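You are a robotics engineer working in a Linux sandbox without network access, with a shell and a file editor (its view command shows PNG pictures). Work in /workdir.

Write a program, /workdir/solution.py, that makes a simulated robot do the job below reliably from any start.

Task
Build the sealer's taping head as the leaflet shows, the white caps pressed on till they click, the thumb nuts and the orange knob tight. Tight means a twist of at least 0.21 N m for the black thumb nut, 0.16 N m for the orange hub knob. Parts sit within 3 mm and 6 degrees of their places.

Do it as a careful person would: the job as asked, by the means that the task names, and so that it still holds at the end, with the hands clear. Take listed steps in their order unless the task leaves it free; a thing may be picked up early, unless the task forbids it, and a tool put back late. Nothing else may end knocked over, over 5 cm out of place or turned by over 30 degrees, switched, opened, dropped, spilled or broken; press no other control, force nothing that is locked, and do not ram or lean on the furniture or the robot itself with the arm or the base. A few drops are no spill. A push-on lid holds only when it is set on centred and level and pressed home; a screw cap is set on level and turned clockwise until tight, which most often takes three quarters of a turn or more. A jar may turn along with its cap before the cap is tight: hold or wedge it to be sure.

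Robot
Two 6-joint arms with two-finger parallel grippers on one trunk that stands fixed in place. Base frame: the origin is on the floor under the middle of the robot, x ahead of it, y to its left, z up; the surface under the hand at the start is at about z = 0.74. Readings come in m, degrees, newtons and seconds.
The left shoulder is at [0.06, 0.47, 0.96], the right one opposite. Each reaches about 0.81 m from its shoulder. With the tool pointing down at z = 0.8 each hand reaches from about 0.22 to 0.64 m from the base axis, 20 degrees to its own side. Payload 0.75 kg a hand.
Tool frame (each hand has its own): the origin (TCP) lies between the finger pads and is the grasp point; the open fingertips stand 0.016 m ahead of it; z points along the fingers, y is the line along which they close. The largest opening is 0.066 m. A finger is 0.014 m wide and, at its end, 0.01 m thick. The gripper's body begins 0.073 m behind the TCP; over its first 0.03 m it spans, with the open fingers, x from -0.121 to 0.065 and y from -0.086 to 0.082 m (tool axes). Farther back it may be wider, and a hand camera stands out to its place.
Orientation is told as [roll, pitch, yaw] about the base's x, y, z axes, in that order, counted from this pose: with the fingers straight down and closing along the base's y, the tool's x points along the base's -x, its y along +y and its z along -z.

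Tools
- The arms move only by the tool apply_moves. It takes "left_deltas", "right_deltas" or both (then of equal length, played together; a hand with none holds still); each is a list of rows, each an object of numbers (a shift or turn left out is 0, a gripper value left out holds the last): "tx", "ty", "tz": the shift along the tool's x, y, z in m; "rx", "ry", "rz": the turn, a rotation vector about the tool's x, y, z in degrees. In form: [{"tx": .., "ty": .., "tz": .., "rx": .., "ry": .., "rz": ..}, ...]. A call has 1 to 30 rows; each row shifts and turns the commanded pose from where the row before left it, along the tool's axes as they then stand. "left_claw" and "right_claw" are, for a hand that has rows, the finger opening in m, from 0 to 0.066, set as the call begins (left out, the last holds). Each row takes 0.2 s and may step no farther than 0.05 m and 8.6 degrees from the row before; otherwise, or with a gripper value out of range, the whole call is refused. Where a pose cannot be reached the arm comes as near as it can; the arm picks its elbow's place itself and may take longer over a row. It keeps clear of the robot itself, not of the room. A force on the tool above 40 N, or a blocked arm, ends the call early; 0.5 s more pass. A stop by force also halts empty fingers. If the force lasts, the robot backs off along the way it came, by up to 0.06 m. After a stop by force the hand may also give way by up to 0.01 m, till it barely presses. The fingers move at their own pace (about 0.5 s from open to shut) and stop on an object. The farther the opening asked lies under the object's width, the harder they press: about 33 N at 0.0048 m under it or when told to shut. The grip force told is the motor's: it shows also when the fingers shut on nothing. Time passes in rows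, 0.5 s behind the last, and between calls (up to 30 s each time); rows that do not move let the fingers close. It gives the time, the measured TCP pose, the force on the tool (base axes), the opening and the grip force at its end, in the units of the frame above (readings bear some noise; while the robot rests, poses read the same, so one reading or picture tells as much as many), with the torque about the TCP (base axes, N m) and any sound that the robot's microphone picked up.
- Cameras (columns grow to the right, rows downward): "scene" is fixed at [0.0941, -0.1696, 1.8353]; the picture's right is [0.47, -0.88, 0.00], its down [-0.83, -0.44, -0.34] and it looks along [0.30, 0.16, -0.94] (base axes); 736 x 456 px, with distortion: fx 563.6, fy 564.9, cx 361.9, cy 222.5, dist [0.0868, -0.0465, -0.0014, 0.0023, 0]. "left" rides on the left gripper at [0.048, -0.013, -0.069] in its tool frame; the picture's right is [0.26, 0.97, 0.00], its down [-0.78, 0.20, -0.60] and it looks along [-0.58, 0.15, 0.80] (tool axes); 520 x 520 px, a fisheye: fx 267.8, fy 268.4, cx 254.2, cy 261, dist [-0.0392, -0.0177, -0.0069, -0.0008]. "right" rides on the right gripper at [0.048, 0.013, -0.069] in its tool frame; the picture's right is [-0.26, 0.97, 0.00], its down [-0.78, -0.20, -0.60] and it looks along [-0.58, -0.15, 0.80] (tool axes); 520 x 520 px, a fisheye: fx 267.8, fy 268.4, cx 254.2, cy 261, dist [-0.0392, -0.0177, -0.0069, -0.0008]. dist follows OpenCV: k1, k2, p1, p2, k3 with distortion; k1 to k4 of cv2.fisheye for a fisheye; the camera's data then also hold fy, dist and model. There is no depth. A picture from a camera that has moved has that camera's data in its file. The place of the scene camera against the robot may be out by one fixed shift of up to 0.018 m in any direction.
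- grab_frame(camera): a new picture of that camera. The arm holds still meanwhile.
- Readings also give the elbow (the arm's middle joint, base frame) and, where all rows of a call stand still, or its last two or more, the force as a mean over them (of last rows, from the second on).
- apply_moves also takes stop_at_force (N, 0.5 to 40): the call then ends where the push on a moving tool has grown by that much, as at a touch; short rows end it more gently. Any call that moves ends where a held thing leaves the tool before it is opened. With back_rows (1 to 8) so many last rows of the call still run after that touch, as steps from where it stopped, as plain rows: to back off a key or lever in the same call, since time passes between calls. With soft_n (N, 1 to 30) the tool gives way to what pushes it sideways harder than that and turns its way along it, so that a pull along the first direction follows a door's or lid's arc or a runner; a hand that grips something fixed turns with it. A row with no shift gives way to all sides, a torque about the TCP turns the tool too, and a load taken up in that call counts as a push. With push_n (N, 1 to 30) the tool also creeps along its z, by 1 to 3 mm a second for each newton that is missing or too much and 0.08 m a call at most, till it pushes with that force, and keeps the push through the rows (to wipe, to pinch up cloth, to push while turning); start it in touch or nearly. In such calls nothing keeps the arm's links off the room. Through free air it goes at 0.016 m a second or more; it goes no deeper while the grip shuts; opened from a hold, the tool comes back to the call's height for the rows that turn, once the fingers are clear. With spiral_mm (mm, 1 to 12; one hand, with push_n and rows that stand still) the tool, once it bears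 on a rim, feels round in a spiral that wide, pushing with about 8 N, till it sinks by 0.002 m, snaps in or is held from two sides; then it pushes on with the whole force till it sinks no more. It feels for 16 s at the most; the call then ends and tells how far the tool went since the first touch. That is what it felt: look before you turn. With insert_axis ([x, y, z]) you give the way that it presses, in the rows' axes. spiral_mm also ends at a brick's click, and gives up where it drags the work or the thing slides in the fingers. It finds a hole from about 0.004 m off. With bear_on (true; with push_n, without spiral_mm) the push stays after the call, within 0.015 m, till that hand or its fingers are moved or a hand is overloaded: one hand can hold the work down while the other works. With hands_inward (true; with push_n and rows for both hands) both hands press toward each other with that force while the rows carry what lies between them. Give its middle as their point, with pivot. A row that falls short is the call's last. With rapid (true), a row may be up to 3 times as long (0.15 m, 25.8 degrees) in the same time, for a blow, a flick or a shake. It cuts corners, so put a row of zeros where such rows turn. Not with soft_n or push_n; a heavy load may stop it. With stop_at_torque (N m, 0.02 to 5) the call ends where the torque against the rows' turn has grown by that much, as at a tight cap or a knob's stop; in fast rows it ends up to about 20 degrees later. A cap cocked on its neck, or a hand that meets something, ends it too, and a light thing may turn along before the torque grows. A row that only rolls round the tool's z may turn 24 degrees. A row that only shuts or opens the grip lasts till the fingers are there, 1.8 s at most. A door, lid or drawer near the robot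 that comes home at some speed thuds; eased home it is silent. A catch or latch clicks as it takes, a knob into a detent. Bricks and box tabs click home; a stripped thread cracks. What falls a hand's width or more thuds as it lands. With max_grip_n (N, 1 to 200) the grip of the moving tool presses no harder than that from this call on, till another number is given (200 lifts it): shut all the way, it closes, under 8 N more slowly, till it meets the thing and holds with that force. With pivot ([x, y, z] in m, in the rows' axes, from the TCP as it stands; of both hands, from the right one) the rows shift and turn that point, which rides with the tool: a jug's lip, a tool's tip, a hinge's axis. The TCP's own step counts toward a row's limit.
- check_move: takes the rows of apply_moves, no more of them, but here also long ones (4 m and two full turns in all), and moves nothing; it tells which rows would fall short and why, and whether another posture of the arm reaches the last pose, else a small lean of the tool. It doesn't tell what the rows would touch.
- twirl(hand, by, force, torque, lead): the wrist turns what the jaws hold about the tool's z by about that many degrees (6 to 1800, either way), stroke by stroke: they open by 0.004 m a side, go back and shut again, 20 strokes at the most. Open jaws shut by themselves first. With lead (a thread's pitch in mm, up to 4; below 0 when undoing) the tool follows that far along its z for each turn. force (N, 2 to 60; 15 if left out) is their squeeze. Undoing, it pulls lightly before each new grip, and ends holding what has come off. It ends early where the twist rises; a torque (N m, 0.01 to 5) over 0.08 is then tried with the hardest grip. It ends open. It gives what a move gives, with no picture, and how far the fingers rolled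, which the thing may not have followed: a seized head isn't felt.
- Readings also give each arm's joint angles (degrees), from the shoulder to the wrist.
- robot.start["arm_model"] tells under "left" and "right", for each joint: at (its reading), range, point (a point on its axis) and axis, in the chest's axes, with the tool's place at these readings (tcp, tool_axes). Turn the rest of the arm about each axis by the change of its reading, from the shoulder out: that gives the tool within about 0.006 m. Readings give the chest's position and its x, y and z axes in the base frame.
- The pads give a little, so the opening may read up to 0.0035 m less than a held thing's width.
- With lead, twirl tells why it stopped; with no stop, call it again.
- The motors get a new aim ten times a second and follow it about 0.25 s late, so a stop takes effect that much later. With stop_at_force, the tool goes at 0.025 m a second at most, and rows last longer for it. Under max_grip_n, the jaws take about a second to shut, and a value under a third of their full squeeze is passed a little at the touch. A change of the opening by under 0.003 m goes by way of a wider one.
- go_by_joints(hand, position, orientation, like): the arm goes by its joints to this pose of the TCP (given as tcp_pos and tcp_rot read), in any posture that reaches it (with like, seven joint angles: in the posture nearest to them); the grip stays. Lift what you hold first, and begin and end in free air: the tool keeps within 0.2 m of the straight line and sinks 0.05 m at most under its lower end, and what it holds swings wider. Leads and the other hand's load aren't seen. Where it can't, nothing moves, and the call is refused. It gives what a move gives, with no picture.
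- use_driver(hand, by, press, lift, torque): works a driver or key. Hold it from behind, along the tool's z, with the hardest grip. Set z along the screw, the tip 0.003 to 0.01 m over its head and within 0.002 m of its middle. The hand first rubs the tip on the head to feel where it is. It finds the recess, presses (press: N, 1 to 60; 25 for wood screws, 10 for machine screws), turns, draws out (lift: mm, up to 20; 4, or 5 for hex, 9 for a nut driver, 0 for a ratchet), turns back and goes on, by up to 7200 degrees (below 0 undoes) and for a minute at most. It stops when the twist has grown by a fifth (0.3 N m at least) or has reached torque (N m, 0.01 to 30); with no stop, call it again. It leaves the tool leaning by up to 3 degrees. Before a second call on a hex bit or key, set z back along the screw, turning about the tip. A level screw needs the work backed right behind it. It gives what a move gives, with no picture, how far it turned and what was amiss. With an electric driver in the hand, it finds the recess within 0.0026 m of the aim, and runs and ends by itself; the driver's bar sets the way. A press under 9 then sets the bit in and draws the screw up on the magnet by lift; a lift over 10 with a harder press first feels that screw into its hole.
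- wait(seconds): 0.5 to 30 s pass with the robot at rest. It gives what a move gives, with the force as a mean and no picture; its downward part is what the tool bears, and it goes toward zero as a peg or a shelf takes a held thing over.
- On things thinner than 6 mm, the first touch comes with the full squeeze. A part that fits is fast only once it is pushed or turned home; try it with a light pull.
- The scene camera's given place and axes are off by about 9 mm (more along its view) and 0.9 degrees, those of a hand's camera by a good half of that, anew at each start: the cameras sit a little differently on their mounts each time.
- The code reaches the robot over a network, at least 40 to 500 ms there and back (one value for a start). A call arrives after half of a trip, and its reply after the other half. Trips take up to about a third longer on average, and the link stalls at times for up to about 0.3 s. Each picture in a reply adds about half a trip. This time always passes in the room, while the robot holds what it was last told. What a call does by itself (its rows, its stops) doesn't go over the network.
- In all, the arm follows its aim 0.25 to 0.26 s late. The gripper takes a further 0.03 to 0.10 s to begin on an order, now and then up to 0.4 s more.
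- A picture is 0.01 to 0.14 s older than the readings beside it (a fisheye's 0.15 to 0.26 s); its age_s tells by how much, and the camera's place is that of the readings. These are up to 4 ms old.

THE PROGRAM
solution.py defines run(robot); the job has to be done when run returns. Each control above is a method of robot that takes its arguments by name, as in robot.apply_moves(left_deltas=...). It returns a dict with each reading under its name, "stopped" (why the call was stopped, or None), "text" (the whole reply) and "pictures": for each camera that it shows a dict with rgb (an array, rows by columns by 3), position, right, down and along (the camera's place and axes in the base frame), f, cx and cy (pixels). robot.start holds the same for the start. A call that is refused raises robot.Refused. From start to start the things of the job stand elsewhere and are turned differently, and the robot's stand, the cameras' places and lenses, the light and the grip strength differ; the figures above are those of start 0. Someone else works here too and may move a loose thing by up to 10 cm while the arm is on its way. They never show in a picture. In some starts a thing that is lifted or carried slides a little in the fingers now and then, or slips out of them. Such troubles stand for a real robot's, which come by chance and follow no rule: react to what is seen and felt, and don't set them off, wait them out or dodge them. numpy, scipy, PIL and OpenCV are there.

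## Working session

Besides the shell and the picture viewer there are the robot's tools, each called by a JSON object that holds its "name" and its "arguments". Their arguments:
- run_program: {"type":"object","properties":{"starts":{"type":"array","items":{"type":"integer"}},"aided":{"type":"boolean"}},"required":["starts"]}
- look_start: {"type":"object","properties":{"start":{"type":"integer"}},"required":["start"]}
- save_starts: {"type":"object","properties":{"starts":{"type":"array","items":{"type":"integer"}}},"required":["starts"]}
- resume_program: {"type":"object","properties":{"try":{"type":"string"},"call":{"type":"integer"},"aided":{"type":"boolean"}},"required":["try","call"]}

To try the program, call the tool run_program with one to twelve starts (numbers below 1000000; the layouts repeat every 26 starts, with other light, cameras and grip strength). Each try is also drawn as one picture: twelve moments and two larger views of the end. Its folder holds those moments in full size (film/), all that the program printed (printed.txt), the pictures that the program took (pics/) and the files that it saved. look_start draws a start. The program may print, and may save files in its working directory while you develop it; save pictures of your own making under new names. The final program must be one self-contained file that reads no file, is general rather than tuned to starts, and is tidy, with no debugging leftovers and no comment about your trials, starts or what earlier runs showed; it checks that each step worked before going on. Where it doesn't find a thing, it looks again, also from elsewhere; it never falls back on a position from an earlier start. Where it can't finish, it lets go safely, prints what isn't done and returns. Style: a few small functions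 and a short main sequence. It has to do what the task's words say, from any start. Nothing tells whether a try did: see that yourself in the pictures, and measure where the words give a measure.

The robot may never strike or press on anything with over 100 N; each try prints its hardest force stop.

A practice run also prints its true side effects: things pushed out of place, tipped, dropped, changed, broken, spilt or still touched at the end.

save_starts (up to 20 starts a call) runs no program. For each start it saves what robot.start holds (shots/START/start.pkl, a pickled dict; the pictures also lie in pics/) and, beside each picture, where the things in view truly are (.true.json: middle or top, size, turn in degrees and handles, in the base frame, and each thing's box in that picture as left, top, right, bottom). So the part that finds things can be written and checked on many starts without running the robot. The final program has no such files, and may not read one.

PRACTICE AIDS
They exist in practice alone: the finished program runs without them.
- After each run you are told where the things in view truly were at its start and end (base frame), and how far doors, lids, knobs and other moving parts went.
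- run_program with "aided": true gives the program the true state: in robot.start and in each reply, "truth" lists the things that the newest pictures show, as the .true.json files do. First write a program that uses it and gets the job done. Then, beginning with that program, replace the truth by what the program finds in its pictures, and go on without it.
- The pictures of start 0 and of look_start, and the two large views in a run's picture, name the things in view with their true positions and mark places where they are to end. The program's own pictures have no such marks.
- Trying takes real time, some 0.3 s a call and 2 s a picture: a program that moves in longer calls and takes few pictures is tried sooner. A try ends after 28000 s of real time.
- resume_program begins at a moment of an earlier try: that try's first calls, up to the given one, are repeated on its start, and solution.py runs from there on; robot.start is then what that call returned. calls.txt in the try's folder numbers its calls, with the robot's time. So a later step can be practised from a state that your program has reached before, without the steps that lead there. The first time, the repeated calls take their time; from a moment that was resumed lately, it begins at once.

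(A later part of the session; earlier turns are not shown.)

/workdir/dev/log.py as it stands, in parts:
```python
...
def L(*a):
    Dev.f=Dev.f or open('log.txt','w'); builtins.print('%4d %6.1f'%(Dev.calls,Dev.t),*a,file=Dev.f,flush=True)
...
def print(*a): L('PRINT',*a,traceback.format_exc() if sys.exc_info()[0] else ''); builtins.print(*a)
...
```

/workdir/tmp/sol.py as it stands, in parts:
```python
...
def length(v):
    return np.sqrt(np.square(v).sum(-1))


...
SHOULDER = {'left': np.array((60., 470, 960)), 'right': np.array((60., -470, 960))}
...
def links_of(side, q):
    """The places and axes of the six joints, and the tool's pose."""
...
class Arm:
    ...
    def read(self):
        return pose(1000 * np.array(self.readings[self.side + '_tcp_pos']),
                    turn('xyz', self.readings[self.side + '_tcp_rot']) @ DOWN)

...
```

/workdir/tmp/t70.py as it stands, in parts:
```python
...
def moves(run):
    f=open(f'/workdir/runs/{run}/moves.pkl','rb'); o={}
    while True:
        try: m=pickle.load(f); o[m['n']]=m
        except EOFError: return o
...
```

```bash
cd /workdir; ls runs | tail -8; ls runs/020*; cat runs/020*/printed.txt | cut -c1-200; cat dev/log.py
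```

```text
018_start23
018_start25
018_start8
019_start78
019_start88
019_start93
019_start95
020_start93
calls.txt
film
film.png
log.txt
printed.txt
solution.py
[61.2 63.6 46.4  1.1 39.2  1.2] [[-0.1  0.5 -0.1 -0.2 -0.1 -0.2]
 [ 0.1  3.4  0.7  0.2  0.3  0.2]]
step 2 -1.5 lag [1.9 0.9] dq [-0.1 -0.6 0.3] z 769 F[-7.2 -14.0 -2.9] T[0.22 -0.10 -0.02] gap 23.2 
step 3 -1.5 lag [2.9 0.7] dq [-0.1 -0.8 0.5] z 771 F[-1.5 -2.2 -6.6] T[0.04 -0.12 0.00] gap 23.2 
step 4 -1.5 lag [3.9 0.6] dq [-0.1 -0.9 0.3] z 772 F[9.3 16.5 -9.9] T[-0.21 0.13 0.03] gap 23.2 
step 5 -1.5 lag [4.8 0.7] dq [-0.2 -0.8 0.3] z 772 F[3.0 6.1 -12.4] T[0.13 -0.18 0.02] gap 23.2 
step 6 -1.5 lag [5.8 0.6] dq [-0.2 -0.9 0.6] z 773 F[9.8 17.9 -14.7] T[-0.21 0.14 -0.02] gap 23.2 
step 7 -1.5 lag [6.7 0.5] dq [-0.3 -1.0 0.6] z 774 F[12.4 24.5 -19.1] T[-0.19 -0.01 0.02] gap 23.2 
step 8 -1.5 lag [7.7 0.6] dq [-0.3 -0.9 0.7] z 774 F[-0.9 -1.9 -3.6] T[0.15 -0.11 -0.04] gap 23.2 stopped in row 3 (right hand): the force on the tool passed its limit 
 back lag [1.0 0.2] dq [0.0 -0.1 0.2] z 765 F[-3.8 -8.4 0.9] T[0.17 -0.06 -0.04] gap 23.2 
step 2 0.0 lag [2.0 0.1] dq [-0.0 0.1 -0.0] z 765 F[10.6 18.5 -0.7] T[-0.15 0.27 0.06] gap 23.2 
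step 3 0.0 lag [2.9 0.1] dq [-0.1 0.1 0.1] z 765 F[6.4 12.4 -6.2] T[0.31 -0.04 -0.03] gap 23.2 
step 4 0.0 lag [3.7 0.5] dq [-0.3 0.5 0.2] z 765 F[11.0 20.3 -8.1] T[-0.20 0.15 0.04] gap 23.2 
step 5 0.0 lag [4.6 0.6] dq [-0.4 0.6 0.3] z 765 F[15.0 27.0 -13.3] T[-0.23 0.12 -0.01] gap 23.2 
step 6 0.0 lag [5.5 0.6] dq [-0.5 0.6 0.4] z 766 F[3.9 8.2 -14.1] T[0.15 -0.19 -0.01] gap 23.2 
step 7 0.0 lag [6.5 0.4] dq [-0.5 0.4 0.7] z 768 F[15.3 26.5 -17.8] T[-0.20 0.14 -0.05] gap 23.2 
step 8 0.0 lag [7.5 0.3] dq [-0.5 0.3 0.9] z 768 F[-2.2 -2.3 -2.2] T[-0.11 -0.03 0.02] gap 23.2 stopped in row 3 (right hand): the force on the tool passed its limit 
 back lag [0.7 0.8] dq [-0.3 0.5 -0.1] z 765 F[-2.5 -6.0 2.1] T[-0.12 0.25 0.04] gap 23.2 
shoulder stride 41 e -1.5 lag [12.8 1.0] dq [-0.2 -0.5 0.6] z 770 F[-0.6 0.5 -3.4] T[0.17 -0.10 -0.04] gap 23.2 stopped in row 6 (right hand): the force on the tool passed its limit 
 back lag [0.8 0.7] dq [-0.2 0.4 -0.0] z 765 F[-7.4 -13.5 1.9] T[0.10 -0.34 -0.12] gap 23.2 
shoulder stride 41 e -0.7 lag [12.8 0.8] dq [-0.2 0.1 0.6] z 765 F[2.7 6.5 -1.9] T[-0.28 -0.04 -0.06] gap 23.2 stopped in row 5 (right hand): the force on the tool passed its limit 
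 back lag [1.0 0.3] dq [-0.0 -0.0 0.2] z 765 F[0.2 -0.7 1.2] T[-0.10 0.12 -0.04] gap 23.2 
shoulder stride 41 e 0.0 lag [12.6 0.7] dq [-0.4 0.7 -0.1] z 765 F[1.1 2.0 -3.1] T[0.29 -0.06 -0.01] gap 23.2 stopped in row 5 (right hand): the force on the tool passed its limit 
 back lag [0.9 0.3] dq [-0.1 0.0 0.4] z 765 F[-8.6 -13.4 2.6] T[0.13 -0.22 -0.01] gap 23.2 
shoulder stride 20 e -1.5 lag [13.0 0.6] dq [0.0 -0.9 0.9] z 769 F[3.9 7.3 -2.9] T[-0.28 0.10 0.01] gap 23.2 stopped in row 8 (right hand): the force on the tool passed its limit 
 back lag [1.0 0.3] dq [0.0 -0.0 0.0] z 765 F[3.4 5.7 3.0] T[-0.22 0.28 0.03] gap 23.2 
shoulder stride 20 e -0.7 lag [13.0 0.5] dq [-0.0 -0.2 0.7] z 765 F[-5.2 -11.0 -1.8] T[0.33 -0.04 -0.05] gap 23.2 stopped in row 8 (right hand): the force on the tool passed its limit 
 back lag [0.9 0.4] dq [-0.1 0.1 -0.0] z 765 F[-5.2 -9.1 2.1] T[0.27 -0.07 -0.01] gap 23.2 
shoulder stride 20 e 0.0 lag [12.5 1.0] dq [-0.5 1.0 -0.1] z 765 F[-5.2 -7.6 -1.3] T[0.31 -0.09 0.01] gap 23.2 stopped in row 6 (right hand): the force on the tool passed its limit 
 back lag [0.8 0.6] dq [-0.2 0.3 0.1] z 765 F[-5.8 -10.0 2.7] T[0.03 -0.27 -0.10] gap 23.2 
shoulder stride 7 e -1.5 lag [12.9 0.8] dq [-0.1 -0.7 0.4] z 770 F[-0.9 -3.0 -3.7] T[0.16 -0.10 0.01] gap 23.2 stopped in row 13 (right hand): the force on the tool passed its limit
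 back lag [0.9 0.5] dq [-0.1 0.2 -0.0] z 765 F[2.9 3.9 1.7] T[-0.15 0.28 0.11] gap 23.2 
shoulder stride 7 e -0.7 lag [12.8 0.8] dq [-0.2 0.1 0.4] z 765 F[-1.5 -1.4 -3.4] T[-0.03 -0.15 0.02] gap 23.2 stopped in row 12 (right hand): the force on the tool passed its limit
 back lag [0.9 0.5] dq [-0.1 0.2 -0.1] z 765 F[-0.1 -2.8 2.5] T[0.16 0.10 0.00] gap 23.2 
shoulder stride 7 e 0.0 lag [12.7 -0.0] dq [-0.3 -0.0 1.2] z 766 F[-8.1 -15.6 -2.9] T[0.26 -0.14 -0.05] gap 23.2 stopped in row 17 (right hand): the force on the tool passed its limit
 back lag [0.8 0.7] dq [-0.2 0.4 -0.0] z 765 F[-6.6 -12.6 0.6] T[0.23 0.02 0.01] gap 23.2 
jump lag [0.7 0.6] dq [-0.3 0.3 0.5] z 765 F[-4.0 -7.0 -2.1] T[0.16 -0.21 0.00] gap 23.2 stopped (right hand): the force on the tool passed its limit at 40 N (
import pickle,time,traceback,builtins,sys
np.set_printoptions(precision=1,suppress=True,linewidth=220)
class Dev: calls=0; t=0; snaps=[]; f=None; bench=None; view=None; depth=0; part=0; limit=7000
def L(*a):
    Dev.f=Dev.f or open('log.txt','w'); builtins.print('%4d %6.1f'%(Dev.calls,Dev.t),*a,file=Dev.f,flush=True)
def wrap(owner,name,before=None,after=None):
    get=(lambda: globals()[name]) if owner is None else (lambda: getattr(owner,name)); old=get()
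    def new(*a,**k):
        s=before(*a,**k) if before else None
        r=old(*a,**k)
        if after: after(r,s,*a,**k)
        return r
    globals().__setitem__(name,new) if owner is None else setattr(owner,name,new)
STD=('time:','left_','right_','chest','left joints','right joints','stops so far','truth')
def f1(a): return '['+' '.join('%.1f'%x for x in np.ravel(a))+']'
def f2(a): return '['+' '.join('%.2f'%x for x in np.ravel(a))+']'
def P6(T): return f1(T[:3,3])+f1(spin_of(T[:3,:3]))
def FT(arm): return 'F'+f1(arm.readings[arm.side+'_force'])+' T'+f2(arm.readings[arm.side+'_torque'])
def _call(r,s,arm,name,**k):
    Dev.calls+=1; R=arm.readings; Dev.t=R['time']
    odd=[l for l in R['text'].split('\n') if l and not l.startswith(STD)] if name!='grab_frame' else []
    opt=' '.join('%s=%s'%(a,np.round(b,3) if not isinstance(b,str) else b) for a,b in k.items() if 'deltas' not in a and a!='insert_axis')
    if name!='grab_frame' and (odd or R['stopped'] or 'push' in opt or 'claw=0.0 ' in opt+' '): L('  call',opt,'gap %.1f'%arm.gap,'grip',R[arm.side+'_finger_force'],FT(arm),' | '.join(odd).replace('; the commanded pose is now the measured one','').replace(' (the readings are from after the stop)',''))
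    if odd and not getattr(Dev,'keys',0) and 'sound' in ' '.join(odd): Dev.keys=1; L('KEYS',list(R))
    if R['stopped']: L('  .',[l for l in R['text'].split('\n') if l.startswith('stops so far')])
wrap(Arm,'call',after=_call)
def _look(v,s,arm):
    v.n=Dev.calls; v.side=arm.side; v.gap=arm.gap; v.mount=arm.model.mount; p=dict(arm.readings['pictures'][arm.side]); p['rgb']=cv2.imencode('.jpg',p['rgb'],[1,95,cv2.IMWRITE_JPEG_SAMPLING_FACTOR,cv2.IMWRITE_JPEG_SAMPLING_FACTOR_444])[1]
    pickle.dump(dict(pic=p,T=v.T,side=arm.side,gap=arm.gap,mount=v.mount,q=v.q,gain=v.gain,truth=arm.readings.get('truth')),open('v%04d.pkl'%v.n,'wb'))
wrap(Arm,'look',after=_look)
def _fol(r,s,arm,path,free=True,**k):
    T=path[-1]; p=arm.grip[:3,3] if arm.held else (0,0,0); e=put(arm.tool,p)-put(T,p)
    L('   %s %s n%d to %s miss %s%s %s'%(arm.side[0],'free' if free else 'touch',len(path),f1(put(T,p)),f1(e),f1(spin_of(arm.tool[:3,:3]@T[:3,:3].T)),FT(arm)))
    pickle.dump(dict(n=Dev.calls,t=Dev.t,side=arm.side,free=free,held=arm.held and arm.held.kind,q0=s[0],aim0=s[1],bias0=s[2],target=arm.joints(np.array(path)),q=arm.q,aim=arm.aim,sent=Dev.sent,k=k,way=arm.landing[0],ok=r),open('moves.pkl','ab'))
wrap(Arm,'follow',lambda arm,*a,**k:(arm.q,arm.aim,arm.bias.copy()),_fol)
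wrap(Arm,'send',lambda arm,aims,*a,**k:setattr(Dev,'sent',np.array(aims)))
def snap(tag,views,things,T0,scene):
    pickle.dump(dict(tag=tag,views=[(v.n,v.T) for v in views],ks=[scene.index(t) for t in things if t in scene],T0=T0,scene=[(t.kind,t.T,t.loose) for t in scene]),open('snaps.pkl','ab'))
def _ft0(things,*a,**k): Dev.depth+=1; return things[0].T
def _ft(r,T0,things,views,scene,spread,a=None,b=None,**kw):
    Dev.depth-=1
    if Dev.depth: return
    thing=things[0]; frame=a if isinstance(a,np.ndarray) else b
    F=pose(thing.centre) if frame is None else frame; d=inv(F)@thing.T@inv(T0)@F; s=support(things,views[-1:],scene)
    L('  fit',thing.kind,'v%d'%views[-1].n,'moved',P6(d),'sup %.2f/%d'%s,'at',f1(thing.centre),'yaw %.1f'%yaw_of(thing.T) if 'arm' in thing.kind else ''); snap('fit' if scene else 'grip',views,things,T0,scene or Dev.bench.scene)
wrap(None,'fit_things',_ft0,_ft); wrap(None,'search_fit',_ft0,_ft)
def _fc(r,T0,view,things,scene,spread,reach):
    if Dev.depth: return
    p=put(view.T,(0,0,120)); d=view.T@inv(T0); L('  cam v%d'%view.n,'moved',f1(put(d,p)-p)+f2(spin_of(d[:3,:3])),'sup',*['%.2f/%d'%support([t],[view],scene) for t in things]); snap('cam',[view],things,T0,scene)
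wrap(None,'fit_camera',lambda v,*a:v.T,_fc)
def describe(t): return '%s(%.0f %.0f %.0f t%.0f%s s%.2f)'%(t.kind,*t.centre,np.degrees(np.arccos(np.clip(t.T[2,2],-1,1))),'L' if t.level else '',t.support)
def _in(*a,**k): Dev.depth+=1; return time.process_time(),list(Dev.bench.scene) if Dev.bench else []
def _ts(r,s,views,scene,*a):
    Dev.depth-=1; L('stock %.0fs'%(time.process_time()-s[0]),len(scene),' '.join(describe(t) for t in scene if t not in s[1]))
    pickle.dump(dict(views=[(v.n,v.T) for v in views],scene=[(t.kind,t.T,t.loose,t.level) for t in scene],before=[(t.kind,t.T,t.loose,t.level) for t in s[1]],on_table=r),open('stock%04d.pkl'%Dev.calls,'wb'))
wrap(None,'take_stock',_in,_ts)
def _out(*a,**k): Dev.depth-=1
wrap(None,'first_sight_of_plate',_in,_out)
def tiltof(T): return np.degrees(np.arccos(np.clip(-T[2,2],-1,1)))*(1 if T[2,0]<=0 else -1)
def _pm(b,m,seat):
    if m.arm is None: return L('MOVE none',describe(m.thing))
    L('MOVE',describe(m.thing),m.arm.side,'cost %.1f open %.0f tilt %.0f>%.0f'%(m.cost,m.opening,tiltof(m.source@m.grasp),tiltof(m.target@m.grasp)),'tcp',f1(m.grasp[:3,3]),'final' if m.final else 'via',f1(m.target[:3,3]))
wrap(None,'carry_out',_pm)
def note(name,owner=None): wrap(owner,name,lambda *a,**k:L(' '+name.upper()))
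for n in('drag','put_down','aim_at','lower','recover','set_aside','examine','tighten','press_home','centre_swings','reach_for','stand_back'): note(n)
for n in('search_near','search_all'): note(n,Bench)
def _mi(self,*a): Exception.__init__(self,*a); L('MISHAP',*a,'<',' < '.join(f.name for f in traceback.extract_stack()[-2:-9:-1] if f.name!='new'))
Mishap.__init__=_mi
wrap(None,'examine',after=lambda r,s,b,seat,*a:L('DONE' if seat.done else 'ON' if seat.part in b.scene else 'NOT ON',seat.kind))
for n in('slip_on','start_thread'): wrap(None,n,lambda arm,seat,ab,w,n=n:L(' '+n.upper(),w,f1(on_seat(seat,arm))),lambda r,s,arm,seat,ab,w:L('  ->',r,f1(on_seat(seat,arm)),FT(arm)))
wrap(None,'lower',after=lambda r,s,arm,seat,d:L('  lowered',f1(on_seat(seat,arm)),'for %.0f'%d,FT(arm)))
wrap(None,'turn_once',after=lambda r,s,arm,seat,tools,force=None,**k:L('  stroke n%d'%len(tools),force,'->',r))
wrap(None,'line_up',after=lambda r,s,arm,T,tol,*a:L('  lined',tol,f1((arm.tool@arm.grip-T@arm.grip)[:3,3])))
wrap(None,'centre_swings',after=lambda r,s,b:L('CENTRED' if r else 'NOT CENTRED',*['%.1f'%x.yaw_of(x.part.T) for x in b.stages[0]]))
wrap(Arm,'push',after=lambda r,s,arm,*a,**k:L('  pushed to',f1((arm.tool@arm.grip)[:3,3] if arm.held else arm.tool[:3,3]),FT(arm)))
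def _nm(r,t,*a):
    if time.process_time()-t>10: L('  planned in %.0fs'%(time.process_time()-t))
wrap(None,'next_move',lambda *a:time.process_time(),_nm)
def _fp(b,seat):
    save_state(b)
    if Dev.t>Dev.limit: raise KeyboardInterrupt
wrap(None,'fit_part',_fp)
def _cap(arm,*a,**k):
    if Dev.t>Dev.limit+300: raise KeyboardInterrupt
wrap(Arm,'call',_cap)
def print(*a): L('PRINT',*a,traceback.format_exc() if sys.exc_info()[0] else ''); builtins.print(*a)
def _bi(b,robot): Dev.bench=b
wrap(Bench,'__init__',_bi)
def save_state(bench,extra=None):
    keep=[(a.robot,a.readings) for a in bench.arms]
    for a in bench.arms: a.robot=a.readings=None
    import io; f=io.BytesIO(); f.write(pickle.dumps(plain((bench,extra)))); open('state%04d.pkl'%Dev.calls,'wb').write(f.getvalue())
    for a,k in zip(bench.arms,keep): a.robot,a.readings=k
def plain(o,memo=None):
    memo={} if memo is None else memo
    if id(o) in memo: return memo[id(o)]
    if type(o).__name__ in('Bench','Arm','Model','Thing','Seat'):
        d=memo[id(o)]={'__cls':type(o).__name__}; d.update({k:plain(v,memo) for k,v in o.__dict__.items()}); return d
    if isinstance(o,(list,tuple)): return type(o)(plain(x,memo) for x in o)
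    if isinstance(o,dict): return {k:plain(v,memo) for k,v in o.items()}
    return o
def unplain(o,memo=None):
    memo={} if memo is None else memo
    if id(o) in memo: return memo[id(o)]
    if isinstance(o,dict) and '__cls' in o:
        x=memo[id(o)]=object.__new__(globals()[o['__cls']]); x.__dict__.update({k:unplain(v,memo) for k,v in o.items() if k!='__cls'}); return x
    if isinstance(o,(list,tuple)): return type(o)(unplain(x,memo) for x in o)
    if isinstance(o,dict): return {k:unplain(v,memo) for k,v in o.items()}
    return o
def load_state(path,robot):
    bench,extra=unplain(pickle.load(open(path,'rb'))); R=dict(robot.start); Dev.bench=bench; Dev.calls=int(path[-8:-4])
    for a in bench.arms: a.robot,a.readings=robot,R
    return bench,extra
```

```bash
cd /workdir; cat tmp/t70.py; ls runs/*/moves.pkl | wc -l; cat tmp/t50.py; cat tmp/t63.py; cat lg.sh ov.sh so.sh
```

```text
from dv import *
import re,glob
def moves(run):
    f=open(f'/workdir/runs/{run}/moves.pkl','rb'); o={}
    while True:
        try: m=pickle.load(f); o[m['n']]=m
        except EOFError: return o
def jac(side,q):
    p,a,T=links_of(side,q); return np.c_[np.cross(a,(T[:3,3]-p)/1000),a]   # rows joints
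def data(runs):
    D=[]
    for run in runs:
        M=moves(run)
        for l in open(f'/workdir/runs/{run}/log.txt'):
            m=re.search(r'^ *(\d+) .* (free|touch) n(\d+) to .* F\[(.*?)\] T\[(.*?)\]',l)
            if m and int(m[1]) in M:
                d=M[int(m[1])]; d['W']=np.array((m[4]+' '+m[5]).split(),float); d['run']=run
                if len(d['sent']) and d['ok'] and d['k'].get('still',3)>=2: d['tau']=jac(d['side'],d['q'])@d['W']; d['lag']=d['q']-d['sent'][-1]; D.append(d)
    return D
RUNS=[r.split('/')[-1] for r in sorted(glob.glob('/workdir/runs/01[79]_*')) if glob.glob(r+'/moves.pkl')]
if __name__=='__main__':
  for run in RUNS[-5:]:
    D=[d for d in data([run]) if d['side']=='right']; tau=np.array([d['tau'] for d in D]); lag=np.array([d['lag'] for d in D]); q=np.array([d['q'] for d in D])
    o=run
    for j in range(6):
        A=np.c_[lag[:,j],np.ones(len(D))]
        if j in(1,2): A=np.c_[A,[length((links_of('right',x)[0][3]-links_of('right',x)[0][j])[:2])/100 for x in q]]
        c=np.linalg.lstsq(A,tau[:,j],rcond=None)[0]; o+=' | %s r%.2f'%(c.round(2),np.median(abs(A@c-tau[:,j])))
    print(o)
46
from dv import *
import sys
exec(open('/workdir/dev/log.py').read().split('def save_state')[0].split('class Dev')[0])
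src=open('/workdir/dev/log.py').read(); exec(src[src.index('def plain'):src.index('def load_state')])
def ld(run,n):
    return unplain(pickle.load(open(f'/workdir/runs/{run}/state{n:04d}.pkl','rb')))[0]
def tilt(T): return np.degrees(np.arccos(np.clip(-T[2,2],-1,1)))*(1 if T[2,0]<=0 else -1)
if __name__=='__main__':
    b=ld('017_start52',369); print(b.plate.T[:3,3])
    cap=b.loose('cap')[0]; seat=b.stages[1][-1]; print(seat.T[:3,3],cap.centre)
    p=b.planner(cap); print('effort',p.effort)
    for T,c,o in p.sources: print([c[a].min() for a in (0,1)])
    for drop in (0,):
        c,s=p.leaving(seat.T,seat.entry+25,0); print('leave',[c[a].min() for a in (0,1)])
        for a in (0,1):
            ok=np.flatnonzero(np.isfinite(c[a,:,0])); print(a,[(int(round(tilt(seat.T@p.grasps[w,s[a,w]]))),round(float(c[a,w,0]),1)) for w in ok][:40])
    print([ (t.kind,t.centre.round()) for t in b.scene if length(t.centre-seat.part.centre)<120])
    print(b.spots(cap))
from t61 import *
def why(b,terrain,thing,tools,lift,gap):
    tools=tools.reshape(-1,4,4); tl=np.degrees(np.arccos(np.clip(-tools[...,2,2],-1,1))); ok=(tl<85)&(abs(tools[:,2,1])<.3); tools=tools[ok]; tl=tl[ok]
    itself=terrain.drawn([thing])
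    dB=np.maximum(*terrain.depths(tools,BODY,terrain.for_body,[itself+3]))[:,0]
    dF,dI=terrain.depths(tools,finger_points(gap),terrain.for_fingers,[itself]); dF=dF[:,0]; dI=dI[:,0]
    for arm in b.arms:
        r0=np.array([length(stretch(arm.side,T)) for T in tools]); s0=strain(arm,tools); s1=strain(arm,raised(tools,lift))
        free=(dB<=0)&(dF<=0)&(dI<=0)
        print('   ',arm.side,'reach',np.isfinite(s0).sum(),np.isfinite(s0+s1).sum(),'free',free.sum(),'min stretch free',r0[free].min(initial=999).round(), 'tilt there',tl[free][r0[free].argmin()].round() if free.any() else None)
        k=np.isfinite(s0+s1)
        if k.any():
            d=np.maximum(np.maximum(dB,dF),dI); i=np.where(k)[0][d[k].argmin()]; print('      best reachable depth body/finger/itself',dB[i].round(1),dF[i].round(1),dI[i].round(1),'tilt',tl[i].round())
if __name__=='__main__':
  for s,k,kind in ((10,18,'roll'),(15,16,'nut'),(25,12,'tube'),(0,6,'cap')):
    b=bench_of(s); seat=simulate(b,stop=k); print(s,seat.kind,seat.T[:3,3])
    for t in [t for t in b.scene if t.kind==kind and t.loose]:
        pl=b.planner(t,without=[o for o in b.scene if o.loose])
        if kind=='roll':
            for drop in (0,12,24): T=raised(seat.T,drop); why(b,pl.terrain,Thing(kind,T),T@pl.grasps,seat.entry+25-drop,pl.hold.width+7)
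        else:
            for T in equivalents(t): why(b,pl.terrain,Thing(kind,T),T@pl.grasps,30,pl.hold.width+7)
  for q3 in (20,26,30,34): print(q3,length(stretch('left',tool_of('left',np.array([0,30,q3,0,60,0.])))))
#!/bin/bash
# lg.sh run from to [all]
awk -v a=$2 -v b=$3 '$1+0>=a && $1+0<=b' runs/$1/log.txt | sed "s/  */ /g; s/^ //; s/-0\.0\b/0/g; s/\b0\.0\b/0/g; s/\b0\././g; s/^\([0-9]*\) \([0-9]*\)\.[0-9]/\1 \2/" | if [ -z "$4" ]; then grep -v ' free n\| touch n'; else cat; fi | cut -c1-${W:-220}
#!/bin/bash
# ov.sh run : overview of the events of a run
grep -E 'MOVE|MISHAP|DONE|NOT ON| ON |CENTRED|UNFIN|TIME|PRINT|heard|Error' runs/$1/log.txt | sed -E 's/  */ /g; s/^ //; s/^([0-9]+) ([0-9]+)\.[0-9]/\1/; s/ roller//g; s/ open [0-9]+//; s/ tcp \[[^]]*\]//; s/final \[.*//; s/ < (fit_part|carry_out|run|<module>).*//; s/call .*heard/heard/; s/cost /c/; s/tilt //; s/ (l|r)(eft|ight) / \1 /; s/\.[0-9]([] ])/\1/g' | cut -c1-${W:-120} | awk '{printf "%s%s", ($2=="MOVE"?"\n":" | "), $0} END{print ""}'
#!/bin/bash
# so.sh run... : insertion attempts
for r in "$@"; do awk -v r=${r#*start} '/MOVE/{k=$4; if($5 ~ /^(arm|roller)/) k=k substr($5,1,1); sub(/\(.*/,"",k); for(i=5;i<14;i++) if($i=="left"||$i=="right") h=substr($i,1,1)} /SLIP_ON|START_THREAD/{s=$0; sub(/.*(SLIP_ON|START_THREAD) /,"",s); n=$1; sp=""} /first touch/{sp="SP"} /  -> /{if(s!=""){t=$0; sub(/.*-> /,"",t); sub(/ F\[.*/,"",t); print k,r":"n,h,s,sp,t; s=""}}' runs/$r/log.txt; done | sed 's/True/ok/; s/False/FAIL/; s/-0\.0/0/g; s/\b0\././g' | sort -s -k1,1 | awk '{k=$1; $1=""; printf "%s%s", (k!=p? "\n"k":" : " |"), $0; p=k} END{print ""}'
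```

```bash
cd /workdir/tmp; cat > t72.py <<'E'
from t70 import *
import matplotlib
E
python3 -c "import matplotlib" 2>&1; cat > t72.py <<'E'
from t70 import *
rows=[]
for r in sorted(glob.glob('/workdir/runs/01[3-9]_*/moves.pkl')):
    run=r.split('/')[-2]
    for n,d in moves(run).items():
        if d['held'] in ('cover','brass roller','roll','hub','red roller','black roller',None) and len(d['sent']):
            s=d['side']; tq=np.vstack([d['q0'],d['target']])
            # farthest posture from which the shoulder had to rise by >2 deg
            best=None
            for i in range(len(tq)-1):
                if tq[i,1]-tq[i+1:,1].min()>2:
                    p,_,T=links_of(s,tq[i]); e,w,t=(length((x-SHOULDER[s])[:2]) for x in (p[2],p[3],T[:3,3]))
                    m=.25*w/100+.32*t/100-.23
                    if best is None or m>best[0]: best=(m,e,w,t,tq[i,1])
            if best: rows.append((run,n,d['held'],s,best,d['ok'],d['q'][1]-d['sent'][-1][1],d['k'].get('still',3),d['q'][1]-tq[-1,1]))
pickle.dump(rows,open('rows72.pkl','wb'))
for k in ('cover','brass roller','roll','hub','red roller','black roller',None):
    R=sorted([r for r in rows if r[2]==k],key=lambda r:-r[4][0]); print(k,len(R)); seen=set()
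    for r in R:
        if (r[0],r[3]) in seen: continue
        seen.add((r[0],r[3])); print('  ',r[0],r[1],r[3][0],'m %.2f e %.0f w %.0f t %.0f q2 %.0f'%r[4],r[5],'lag %.1f'%r[6],'miss %.1f'%r[8])
        if len(seen)>7: break
E
python3 t72.py; cd ..; grep -h "passed its limit" runs/01[3-9]*/log.txt | grep -c MISHAP; grep "passed its limit" runs/01[3-9]*/log.txt | grep MISHAP | sed -E 's/ +/ /g' | cut -c1-40,130-260 | head -50
```

```text
Traceback (most recent call last):
  File "<string>", line 1, in <module>
    import matplotlib
ModuleNotFoundError: No module named 'matplotlib'
cover 17
   017_start55 358 l m 3.14 e 282 w 576 t 602 q2 56 True lag 1.3 miss 0.7
   019_start93 730 l m 3.08 e 279 w 572 t 586 q2 55 True lag 0.8 miss 0.6
   017_start64 675 l m 2.92 e 291 w 587 t 526 q2 61 True lag 1.3 miss 0.7
   016_start14 384 l m 2.89 e 265 w 551 t 545 q2 49 True lag 1.2 miss 0.7
   019_start95 665 l m 2.86 e 256 w 507 t 569 q2 46 True lag 1.6 miss 1.1
   019_start93 778 r m 2.78 e 285 w 584 t 486 q2 58 True lag -0.1 miss -0.5
   019_start88 733 l m 2.44 e 223 w 446 t 485 q2 35 True lag 1.3 miss 0.8
   019_start78 708 l m 2.38 e 224 w 456 t 461 q2 36 True lag 0.0 miss -0.4
brass roller 14
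   019_start93 558 r m 3.49 e 296 w 579 t 711 q2 64 True lag 0.3 miss 0.1
   019_start78 547 r m 3.45 e 289 w 580 t 698 q2 60 True lag 3.9 miss 1.0
   017_start57 484 r m 3.27 e 285 w 563 t 654 q2 58 True lag 2.9 miss 0.0
   019_start88 580 r m 3.22 e 267 w 552 t 647 q2 50 True lag 3.4 miss 0.3
   017_start76 527 r m 3.21 e 271 w 566 t 634 q2 51 True lag 3.2 miss 0.4
   017_start74 528 r m 3.17 e 272 w 552 t 632 q2 51 True lag 3.3 miss 0.2
   017_start64 529 r m 3.17 e 275 w 558 t 626 q2 53 True lag 3.2 miss 0.4
   016_start17 195 r m 2.67 e 221 w 487 t 526 q2 35 True lag 0.5 miss -0.1
roll 29
   017_start76 1080 l m 3.47 e 300 w 590 t 697 q2 67 True lag 0.8 miss 0.2
   017_start64 1115 l m 3.41 e 279 w 564 t 697 q2 54 True lag 1.1 miss 0.3
   017_start76 1178 r m 3.40 e 296 w 595 t 668 q2 64 True lag 0.5 miss -0.1
   016_start13 121 r m 3.39 e 297 w 590 t 671 q2 65 True lag 1.0 miss 0.4
   019_start95 1022 l m 3.35 e 289 w 572 t 673 q2 59 True lag 0.5 miss 0.5
   019_start88 1191 r m 3.32 e 270 w 561 t 673 q2 51 True lag 1.0 miss 0.3
   016_start5 604 l m 3.30 e 279 w 574 t 653 q2 54 True lag 0.5 miss 0.2
   017_start55 215 l m 3.29 e 285 w 578 t 650 q2 57 True lag 0.4 miss 0.1
hub 23
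   017_start55 289 l m 3.47 e 291 w 571 t 711 q2 61 True lag 0.3 miss -0.1
   017_start52 380 r m 3.39 e 289 w 577 t 681 q2 60 True lag 0.6 miss 0.1
   019_start78 299 r m 3.38 e 288 w 579 t 675 q2 59 True lag 0.5 miss -0.0
   017_start58 1413 r m 3.33 e 268 w 558 t 676 q2 50 True lag 0.7 miss -0.0
   016_start2 532 l m 3.32 e 287 w 577 t 658 q2 58 True lag 3.3 miss 0.2
   016_start13 86 r m 3.25 e 280 w 564 t 648 q2 55 True lag 2.8 miss -0.4
   019_start95 1038 r m 3.19 e 266 w 559 t 631 q2 49 True lag 0.9 miss 0.2
   017_start76 1101 r m 3.15 e 263 w 554 t 622 q2 48 True lag 0.5 miss 0.2
red roller 34
   016_start22 233 r m 3.46 e 279 w 577 t 703 q2 54 True lag 0.1 miss -0.4
   017_start74 241 r m 3.45 e 277 w 574 t 702 q2 54 True lag 0.3 miss -0.1
   019_start88 307 r m 3.24 e 277 w 577 t 633 q2 54 True lag 0.3 miss -0.1
   019_start93 183 r m 3.19 e 287 w 569 t 624 q2 58 True lag 3.0 miss 0.3
   017_start76 201 r m 3.16 e 282 w 576 t 610 q2 56 True lag 2.6 miss -0.1
   017_start64 230 r m 3.12 e 282 w 567 t 603 q2 56 True lag 3.1 miss 0.3
   017_start55 196 l m 2.85 e 270 w 539 t 540 q2 50 True lag 0.2 miss -0.1
   017_start59 98 l m 2.72 e 241 w 522 t 513 q2 41 True lag 0.5 miss 0.3
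black roller 35
   017_start59 370 r m 3.29 e 271 w 568 t 656 q2 51 True lag 3.4 miss 0.6
   019_start93 216 r m 3.00 e 278 w 558 t 574 q2 54 True lag 2.2 miss 0.0
   017_start69 244 r m 2.95 e 273 w 545 t 568 q2 52 True lag 2.4 miss 0.0
   019_start95 333 r m 2.95 e 251 w 544 t 568 q2 44 True lag 2.5 miss 0.1
   016_start17 249 r m 2.93 e 251 w 545 t 563 q2 44 True lag 2.4 miss -0.1
   017_start58 388 r m 2.87 e 252 w 545 t 544 q2 44 True lag 0.4 miss 0.1
   017_start74 265 r m 2.67 e 243 w 521 t 500 q2 41 True lag 0.5 miss 0.2
   016_start22 271 r m 2.67 e 243 w 521 t 500 q2 41 True lag 2.8 miss -0.1
None 2908
   017_start57 1013 l m 3.59 e 294 w 588 t 735 q2 62 True lag 2.7 miss -1.0
   017_start64 1128 l m 3.59 e 295 w 589 t 733 q2 63 True lag 2.6 miss -0.8
   017_start58 1459 l m 3.58 e 294 w 582 t 734 q2 62 True lag 2.6 miss -1.4
   017_start55 365 l m 3.54 e 301 w 591 t 718 q2 68 True lag 1.8 miss -2.0
   017_start55 276 r m 3.53 e 291 w 585 t 717 q2 60 True lag 0.8 miss -0.2
   017_start59 1217 r m 3.52 e 293 w 590 t 712 q2 62 True lag 0.8 miss 0.4
   017_start76 1159 r m 3.51 e 299 w 589 t 707 q2 67 True lag 2.8 miss -0.5
   017_start58 1544 r m 3.50 e 299 w 595 t 702 q2 67 True lag 0.3 miss -0.3
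50
runs/016_start13/log.txt: 111 287.7 MISHdings are from after the stop); the commanded pose is now the measured one < follow < travel < go < aim_at < put_on
runs/016_start13/log.txt: 113 291.1 MISHdings are from after the stop); the commanded pose is now the measured one < follow < travel < go < put_down < set_aside
runs/016_start13/log.txt: 115 294.6 MISHdings are from after the stop); the commanded pose is now the measured one < follow < travel < go < put_down < set_aside
runs/016_start13/log.txt: 117 298.1 MISHdings are from after the stop); the commanded pose is now the measured one < follow < travel < go < put_down < set_aside
runs/016_start13/log.txt: 119 301.2 MISHdings are from after the stop); the commanded pose is now the measured one < follow < travel < go < put_down < set_aside
runs/016_start17/log.txt: 541 1337.6 MISdings are from after the stop); the commanded pose is now the measured one < follow < travel < park < go < visit < centre_swings
runs/016_start17/log.txt: 543 1340.6 MISdings are from after the stop); the commanded pose is now the measured one < follow < travel < park < go < visit < centre_swings
runs/016_start22/log.txt: 348 961.3 MISHings are from after the stop); the commanded pose is now the measured one < follow < travel < go < aim_at < put_on
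runs/016_start22/log.txt: 367 1008.7 MISdings are from after the stop); the commanded pose is now the measured one < follow < travel < go < aim_at < put_on
runs/016_start22/log.txt: 386 1056.9 MISadings are from after the stop); the commanded pose is now the measured one < follow < travel < go < aim_at < put_on
runs/016_start22/log.txt: 406 1106.4 MISadings are from after the stop); the commanded pose is now the measured one < follow < travel < go < aim_at < put_on
runs/016_start22/log.txt: 425 1153.8 MISdings are from after the stop); the commanded pose is now the measured one < follow < travel < go < aim_at < put_on
runs/016_start22/log.txt: 446 1204.0 MISdings are from after the stop); the commanded pose is now the measured one < follow < travel < go < aim_at < put_on
runs/016_start22/log.txt: 467 1256.0 MISadings are from after the stop); the commanded pose is now the measured one < follow < travel < go < aim_at < put_on
runs/016_start22/log.txt: 487 1306.2 MISadings are from after the stop); the commanded pose is now the measured one < follow < travel < go < aim_at < put_on
runs/016_start5/log.txt: 446 1095.4 MISHadings are from after the stop); the commanded pose is now the measured one < follow < travel < go < put_down < carry_out
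runs/016_start5/log.txt: 448 1101.9 MISHadings are from after the stop); the commanded pose is now the measured one < follow < travel < go < put_down < set_aside
runs/016_start5/log.txt: 451 1112.2 MISHadings are from after the stop); the commanded pose is now the measured one < follow < travel < go < put_down < set_aside
runs/016_start5/log.txt: 547 1366.8 MISHdings are from after the stop); the commanded pose is now the measured one < follow < slide < pick < carry_out < fit_part
runs/017_start55/log.txt: 340 968.1 MISHings are from after the stop); the commanded pose is now the measured one < follow < travel < go < put_down < carry_out
runs/017_start55/log.txt: 342 971.4 MISHings are from after the stop); the commanded pose is now the measured one < follow < travel < go < put_down < set_aside
runs/017_start55/log.txt: 344 974.8 MISHings are from after the stop); the commanded pose is now the measured one < follow < travel < go < put_down < set_aside
runs/017_start55/log.txt: 346 978.3 MISHings are from after the stop); the commanded pose is now the measured one < follow < travel < go < put_down < set_aside
runs/017_start55/log.txt: 356 997.0 MISHings are from after the stop); the commanded pose is now the measured one < follow < travel < go < put_down < set_aside
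runs/017_start69/log.txt: 684 1774.2 MISdings are from after the stop); the commanded pose is now the measured one < follow < travel < go < put_down < carry_out
runs/017_start76/log.txt:1147 2974.4 MISadings are from after the stop); the commanded pose is now the measured one < follow < travel < go < aim_at < put_on
runs/017_start76/log.txt:1149 2977.5 MISadings are from after the stop); the commanded pose is now the measured one < follow < travel < go < put_down < set_aside
runs/017_start76/log.txt:1151 2981.1 MISadings are from after the stop); the commanded pose is now the measured one < follow < travel < go < put_down < set_aside
runs/017_start76/log.txt:1153 2984.7 MISadings are from after the stop); the commanded pose is now the measured one < follow < travel < go < put_down < set_aside
runs/017_start76/log.txt:1173 3022.9 MISadings are from after the stop); the commanded pose is now the measured one < follow < travel < go < aim_at < put_on
runs/017_start76/log.txt:1175 3026.5 MISadings are from after the stop); the commanded pose is now the measured one < follow < travel < go < put_down < set_aside
runs/017_start76/log.txt:1177 3030.1 MISadings are from after the stop); the commanded pose is now the measured one < follow < travel < go < put_down < set_aside
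runs/019_start93/log.txt: 550 1202.0 MISeadings are from after the stop); the commanded pose is now the measured one < follow < travel < go < aim_at < put_on
runs/019_start93/log.txt: 552 1206.7 MISadings are from after the stop); the commanded pose is now the measured one < follow < travel < go < put_down < set_aside
runs/019_start93/log.txt: 554 1211.4 MISadings are from after the stop); the commanded pose is now the measured one < follow < travel < go < put_down < set_aside
runs/019_start93/log.txt: 556 1216.0 MISadings are from after the stop); the commanded pose is now the measured one < follow < travel < go < put_down < set_aside
runs/019_start93/log.txt: 726 1549.6 MISdings are from after the stop); the commanded pose is now the measured one < follow < travel < go < put_down < set_aside
runs/019_start93/log.txt: 750 1611.3 MISeadings are from after the stop); the commanded pose is now the measured one < follow < travel < go < aim_at < put_on
runs/019_start93/log.txt: 752 1615.5 MISadings are from after the stop); the commanded pose is now the measured one < follow < travel < go < put_down < set_aside
runs/019_start93/log.txt: 754 1619.6 MISadings are from after the stop); the commanded pose is now the measured one < follow < travel < go < put_down < set_aside
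runs/019_start93/log.txt: 756 1624.5 MISeadings are from after the stop); the commanded pose is now the measured one < follow < travel < go < put_down < set_aside
runs/019_start93/log.txt: 758 1629.2 MISeadings are from after the stop); the commanded pose is now the measured one < follow < travel < go < put_down < set_aside
runs/019_start93/log.txt: 760 1634.0 MISeadings are from after the stop); the commanded pose is now the measured one < follow < travel < go < put_down < set_aside
runs/019_start93/log.txt: 764 1643.2 MISeadings are from after the stop); the commanded pose is now the measured one < follow < travel < go < put_down < set_aside
runs/019_start93/log.txt: 766 1647.5 MISeadings are from after the stop); the commanded pose is now the measured one < follow < travel < go < put_down < set_aside
runs/019_start93/log.txt: 768 1651.3 MISadings are from after the stop); the commanded pose is now the measured one < follow < travel < go < put_down < set_aside
runs/019_start93/log.txt: 770 1655.1 MISadings are from after the stop); the commanded pose is now the measured one < follow < travel < go < put_down < set_aside
runs/019_start93/log.txt: 772 1659.3 MISadings are from after the stop); the commanded pose is now the measured one < follow < travel < go < put_down < set_aside
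runs/019_start93/log.txt: 774 1663.5 MISadings are from after the stop); the commanded pose is now the measured one < follow < travel < go < put_down < set_aside
runs/019_start93/log.txt: 776 1667.2 MISadings are from after the stop); the commanded pose is now the measured one < follow < travel < go < put_down < set_aside
```

```bash
cd /workdir/tmp; cat > t73.py <<'E'
from t70 import *
for r in sorted(glob.glob('/workdir/runs/01[3-9]_*/log.txt')):
    run=r.split('/')[-2]; L=open(r).read().split('\n')
    try: M=moves(run)
    except Exception: continue
    for i,l in enumerate(L):
        if 'MISHAP' in l and 'passed its limit' in l:
            n=int(l.split()[0]); prev=max(k for k in M if k<n); d=M[prev]; nx=min([k for k in M if k>=n],default=None)
            s='right' if 'right hand' in l else 'left'
            pv=[k for k in M if k<n and M[k]['side']==s]; d=M[max(pv)]
            p,_,T=links_of(s,d['q']); e,w,t=(length((x-SHOULDER[s])[:2]) for x in (p[2],p[3],T[:3,3]))
            mv=[x for x in L[:i] if 'MOVE' in x]; k=re.sub(r'.*MOVE ([a-z ]*)\(.*',r'\1',mv[-1]) if mv else ''
            key=(run,max(pv))
            if key!=globals().get('last'): print(run,n,s[0],k,d['held'],'q',d['q'].round(),'e %.0f w %.0f t %.0f z %.0f'%(e,w,t,T[2,3]),re.search(r'row \d+',l)[0] if 'row' in l else '')
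            last=key
E
python3 t73.py; cd ..; W=200 ./lg.sh 019_start93 545 560 all | cut -c1-200;  W=200 ./lg.sh 019_start93 720 732 all
```

```text
016_start13 111 r roll None q [ 44.  68.  40.  23.  30. -32.] e 300 w 586 t 723 z 785 row 5
016_start17 541 l cap None q [-59.  48.  64.  -1.  68. 104.] e 262 w 541 t 543 z 806 row 7
016_start22 348 l cap None q [-73.  53.  67.  30.  52. -82.] e 275 w 536 t 581 z 765 row 6
016_start22 367 l cap None q [-73.  53.  67.  30.  51. -82.] e 275 w 535 t 582 z 767 row 8
016_start22 386 l cap None q [-72.  53.  64.  23.  54. -76.] e 276 w 542 t 581 z 765 row 12
016_start22 406 l cap None q [-72.  53.  64.  23.  54. -76.] e 277 w 542 t 581 z 765 row 11
016_start22 425 l cap None q [-73.  53.  67.  30.  52. -82.] e 275 w 536 t 582 z 765 row 6
016_start22 446 l cap None q [-74.  53.  67.  30.  51. -82.] e 276 w 536 t 582 z 764 row 6
016_start22 467 l cap None q [-72.  53.  64.  23.  54. -76.] e 277 w 543 t 582 z 767 row 11
016_start22 487 l cap None q [-72.  53.  64.  23.  54. -76.] e 277 w 543 t 582 z 766 row 11
016_start5 446 r white roller None q [ 48.  28. 110.   2.  41.  91.] e 192 w 396 t 401 z 779 row 22
016_start5 547 r cap None q [57. 32. 87.  2. 60. -6.] e 208 w 472 t 476 z 841 row 5
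017_start55 340 l cover None q [-10.  66.  48.   7.  21. -12.] e 298 w 572 t 713 z 764 row 5
017_start69 684 l roll None q [-42.  61.  51.  23.  39. -43.] e 292 w 570 t 674 z 778 row 7
017_start76 1147 r roll None q [ 64.  67.  40.  26.  39. -41.] e 300 w 587 t 705 z 783 row 8
017_start76 1173 r roll None q [ 68.  69.  35.   8.  37. -13.] e 302 w 592 t 718 z 779 row 7
019_start93 550 r brass roller None q [-0. 68. 41.  1. 20.  1.] e 301 w 584 t 737 z 787 row 11
019_start93 726 l cover None q [-22.  58.  52.  -3.  48.   8.] e 287 w 569 t 643 z 780 row 8
019_start93 750 r cover None q [61. 63. 47.  1. 39.  1.] e 295 w 577 t 680 z 767 row 13
545 1193 r touch n3 to [796.9 -466.0 808.7] miss [-.1 .6 0][0 0 .2] F[-17.3 0 4.3] T[.00 .21 -.01]
546 1195 r touch n3 to [796.9 -466.1 798.1] miss [.1 .3 -.4][.1 .1 -.1] F[-22.2 1.1 4.5] T[-.01 .08 -.02]
547 1196 r touch n3 to [796.9 -466.2 787.4] miss [.1 -.2 -.8][0 .2 0] F[-21.5 0 5.5] T[-.04 .16 -.01]
548 1198 call right_claw=0 max_grip_n=200 gap 27.3 grip 33.4 F[-21.5 .2 5.7] T[-.03 .17 -.03] 
548 1198 AIM_AT
549 1201 call gap 27.3 grip 32.7 F[7.4 .6 -1.1] T[.07 .31 .02] stopped in row 11 (right hand): the force on the tool passed its limit at 40 N
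549 1201 . ['stops so far: 1, the hardest at 40 N']
550 1202 MISHAP stopped in row 11 (right hand): the force on the tool passed its limit at 40 N (the readings are from after the stop); the commanded pose is now the measured one < follow < travel < go
550 1202 RECOVER
550 1202 SET_ASIDE
550 1202 PUT_DOWN
551 1205 call gap 27.3 grip 33.1 F[2.6 -.6 -.1] T[.06 .29 .00] stopped in row 9 (right hand): the force on the tool passed its limit at 40 N
551 1205 . ['stops so far: 2, the hardest at 40 N']
552 1206 MISHAP stopped in row 9 (right hand): the force on the tool passed its limit at 40 N (the readings are from after the stop); the commanded pose is now the measured one < follow < travel < go 
552 1206 RECOVER
552 1206 SET_ASIDE
552 1206 PUT_DOWN
553 1210 call gap 27.3 grip 33.3 F[6.2 -1.1 -1.3] T[.08 .27 -.01] stopped in row 9 (right hand): the force on the tool passed its limit at 40 N
553 1210 . ['stops so far: 3, the hardest at 40 N']
554 1211 MISHAP stopped in row 9 (right hand): the force on the tool passed its limit at 40 N (the readings are from after the stop); the commanded pose is now the measured one < follow < travel < go 
554 1211 RECOVER
554 1211 SET_ASIDE
554 1211 PUT_DOWN
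555 1215 call gap 27.3 grip 32.7 F[9.3 -.9 -.5] T[.06 .25 -.01] stopped in row 9 (right hand): the force on the tool passed its limit at 40 N
555 1215 . ['stops so far: 4, the hardest at 40 N']
556 1216 MISHAP stopped in row 9 (right hand): the force on the tool passed its limit at 40 N (the readings are from after the stop); the commanded pose is now the measured one < follow < travel < go 
556 1216 RECOVER
556 1216 SET_ASIDE
556 1216 PUT_DOWN
558 1228 r free n35 to [392.0 -12.0 765.0] miss [-3.1 .8 -4.2][.1 .7 .5] F[-2.2 -6.7 1.8] T[-.13 -.01 -.24]
559 1228 fit brass roller v559 moved [-1.1 0 -.5][0 -.9 -.1] sup .59/87 at [389.8 -11.2 788.1] 
560 1230 r touch n2 to [390.9 -11.6 754.0] miss [-1.5 -1.3 -2.4][-.2 .4 .1] F[-4.8 -9.8 2.6] T[-.15 -.07 -.19]
720 1539 l touch n3 to [651.4 220.7 782.1] miss [-2.2 .5 -3.3][.2 .6 -.1] F[-12.7 6.6 5.1] T[-.08 .08 .03]
721 1540 l free n1 to [651.4 220.7 780.1] miss [1.2 .8 -.2][.2 -.1 .2] F[-16.7 6.5 2.9] T[-.04 .11 .02]
722 1542 call left_claw=0 max_grip_n=200 gap 23.2 grip 33.4 F[4.0 -1.4 2.9] T[-.07 .35 -.11] 
722 1542 PUT_DOWN
723 1544 call gap 23.2 grip 33.0 F[5.9 -2.7 -1.9] T[.01 .22 .05] stopped in row 9 (left hand): the arm was blocked
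723 1544 . ['stops so far: 5, the hardest at 40 N']
724 1545 MISHAP stopped in row 9 (left hand): the arm was blocked; the commanded pose is now the measured one < follow < travel < go < put_down < carry_out
724 1545 RECOVER
724 1545 SET_ASIDE
724 1545 PUT_DOWN
725 1548 call gap 23.2 grip 32.8 F[-1.6 1.0 -1.5] T[.06 .18 .00] stopped in row 8 (left hand): the force on the tool passed its limit at 40 N
725 1548 . ['stops so far: 6, the hardest at 40 N']
726 1549 MISHAP stopped in row 8 (left hand): the force on the tool passed its limit at 40 N (the readings are from after the stop); the commanded pose is now the measured one < follow < travel < go <
726 1549 RECOVER
726 1549 SET_ASIDE
726 1549 PUT_DOWN
727 1552 call gap 23.2 grip 32.9 F[6.2 -2.8 -1.6] T[.05 .13 .01] stopped in row 8 (left hand): the arm was blocked
727 1552 . ['stops so far: 7, the hardest at 40 N']
728 1553 MISHAP stopped in row 8 (left hand): the arm was blocked; the commanded pose is now the measured one < follow < travel < go < put_down < set_aside
728 1553 RECOVER
728 1553 SET_ASIDE
728 1553 PUT_DOWN
730 1565 l free n43 to [380.0 132.0 765.0] miss [1.5 .6 -4.4][.1 -.1 .2] F[2.5 -1.0 .1] T[.13 .10 -.02]
731 1565 fit cover v731 moved [-1.8 0 -.9][-.3 -7.0 .9] sup .46/261 at [382.1 132.2 778.2] 
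732 1568 l touch n3 to [379.0 132.2 756.7] miss [-1.1 .6 -6.0][.3 .2 -.2] F[7.6 -7.9 -8.9] T[-.09 .02 .02]
```

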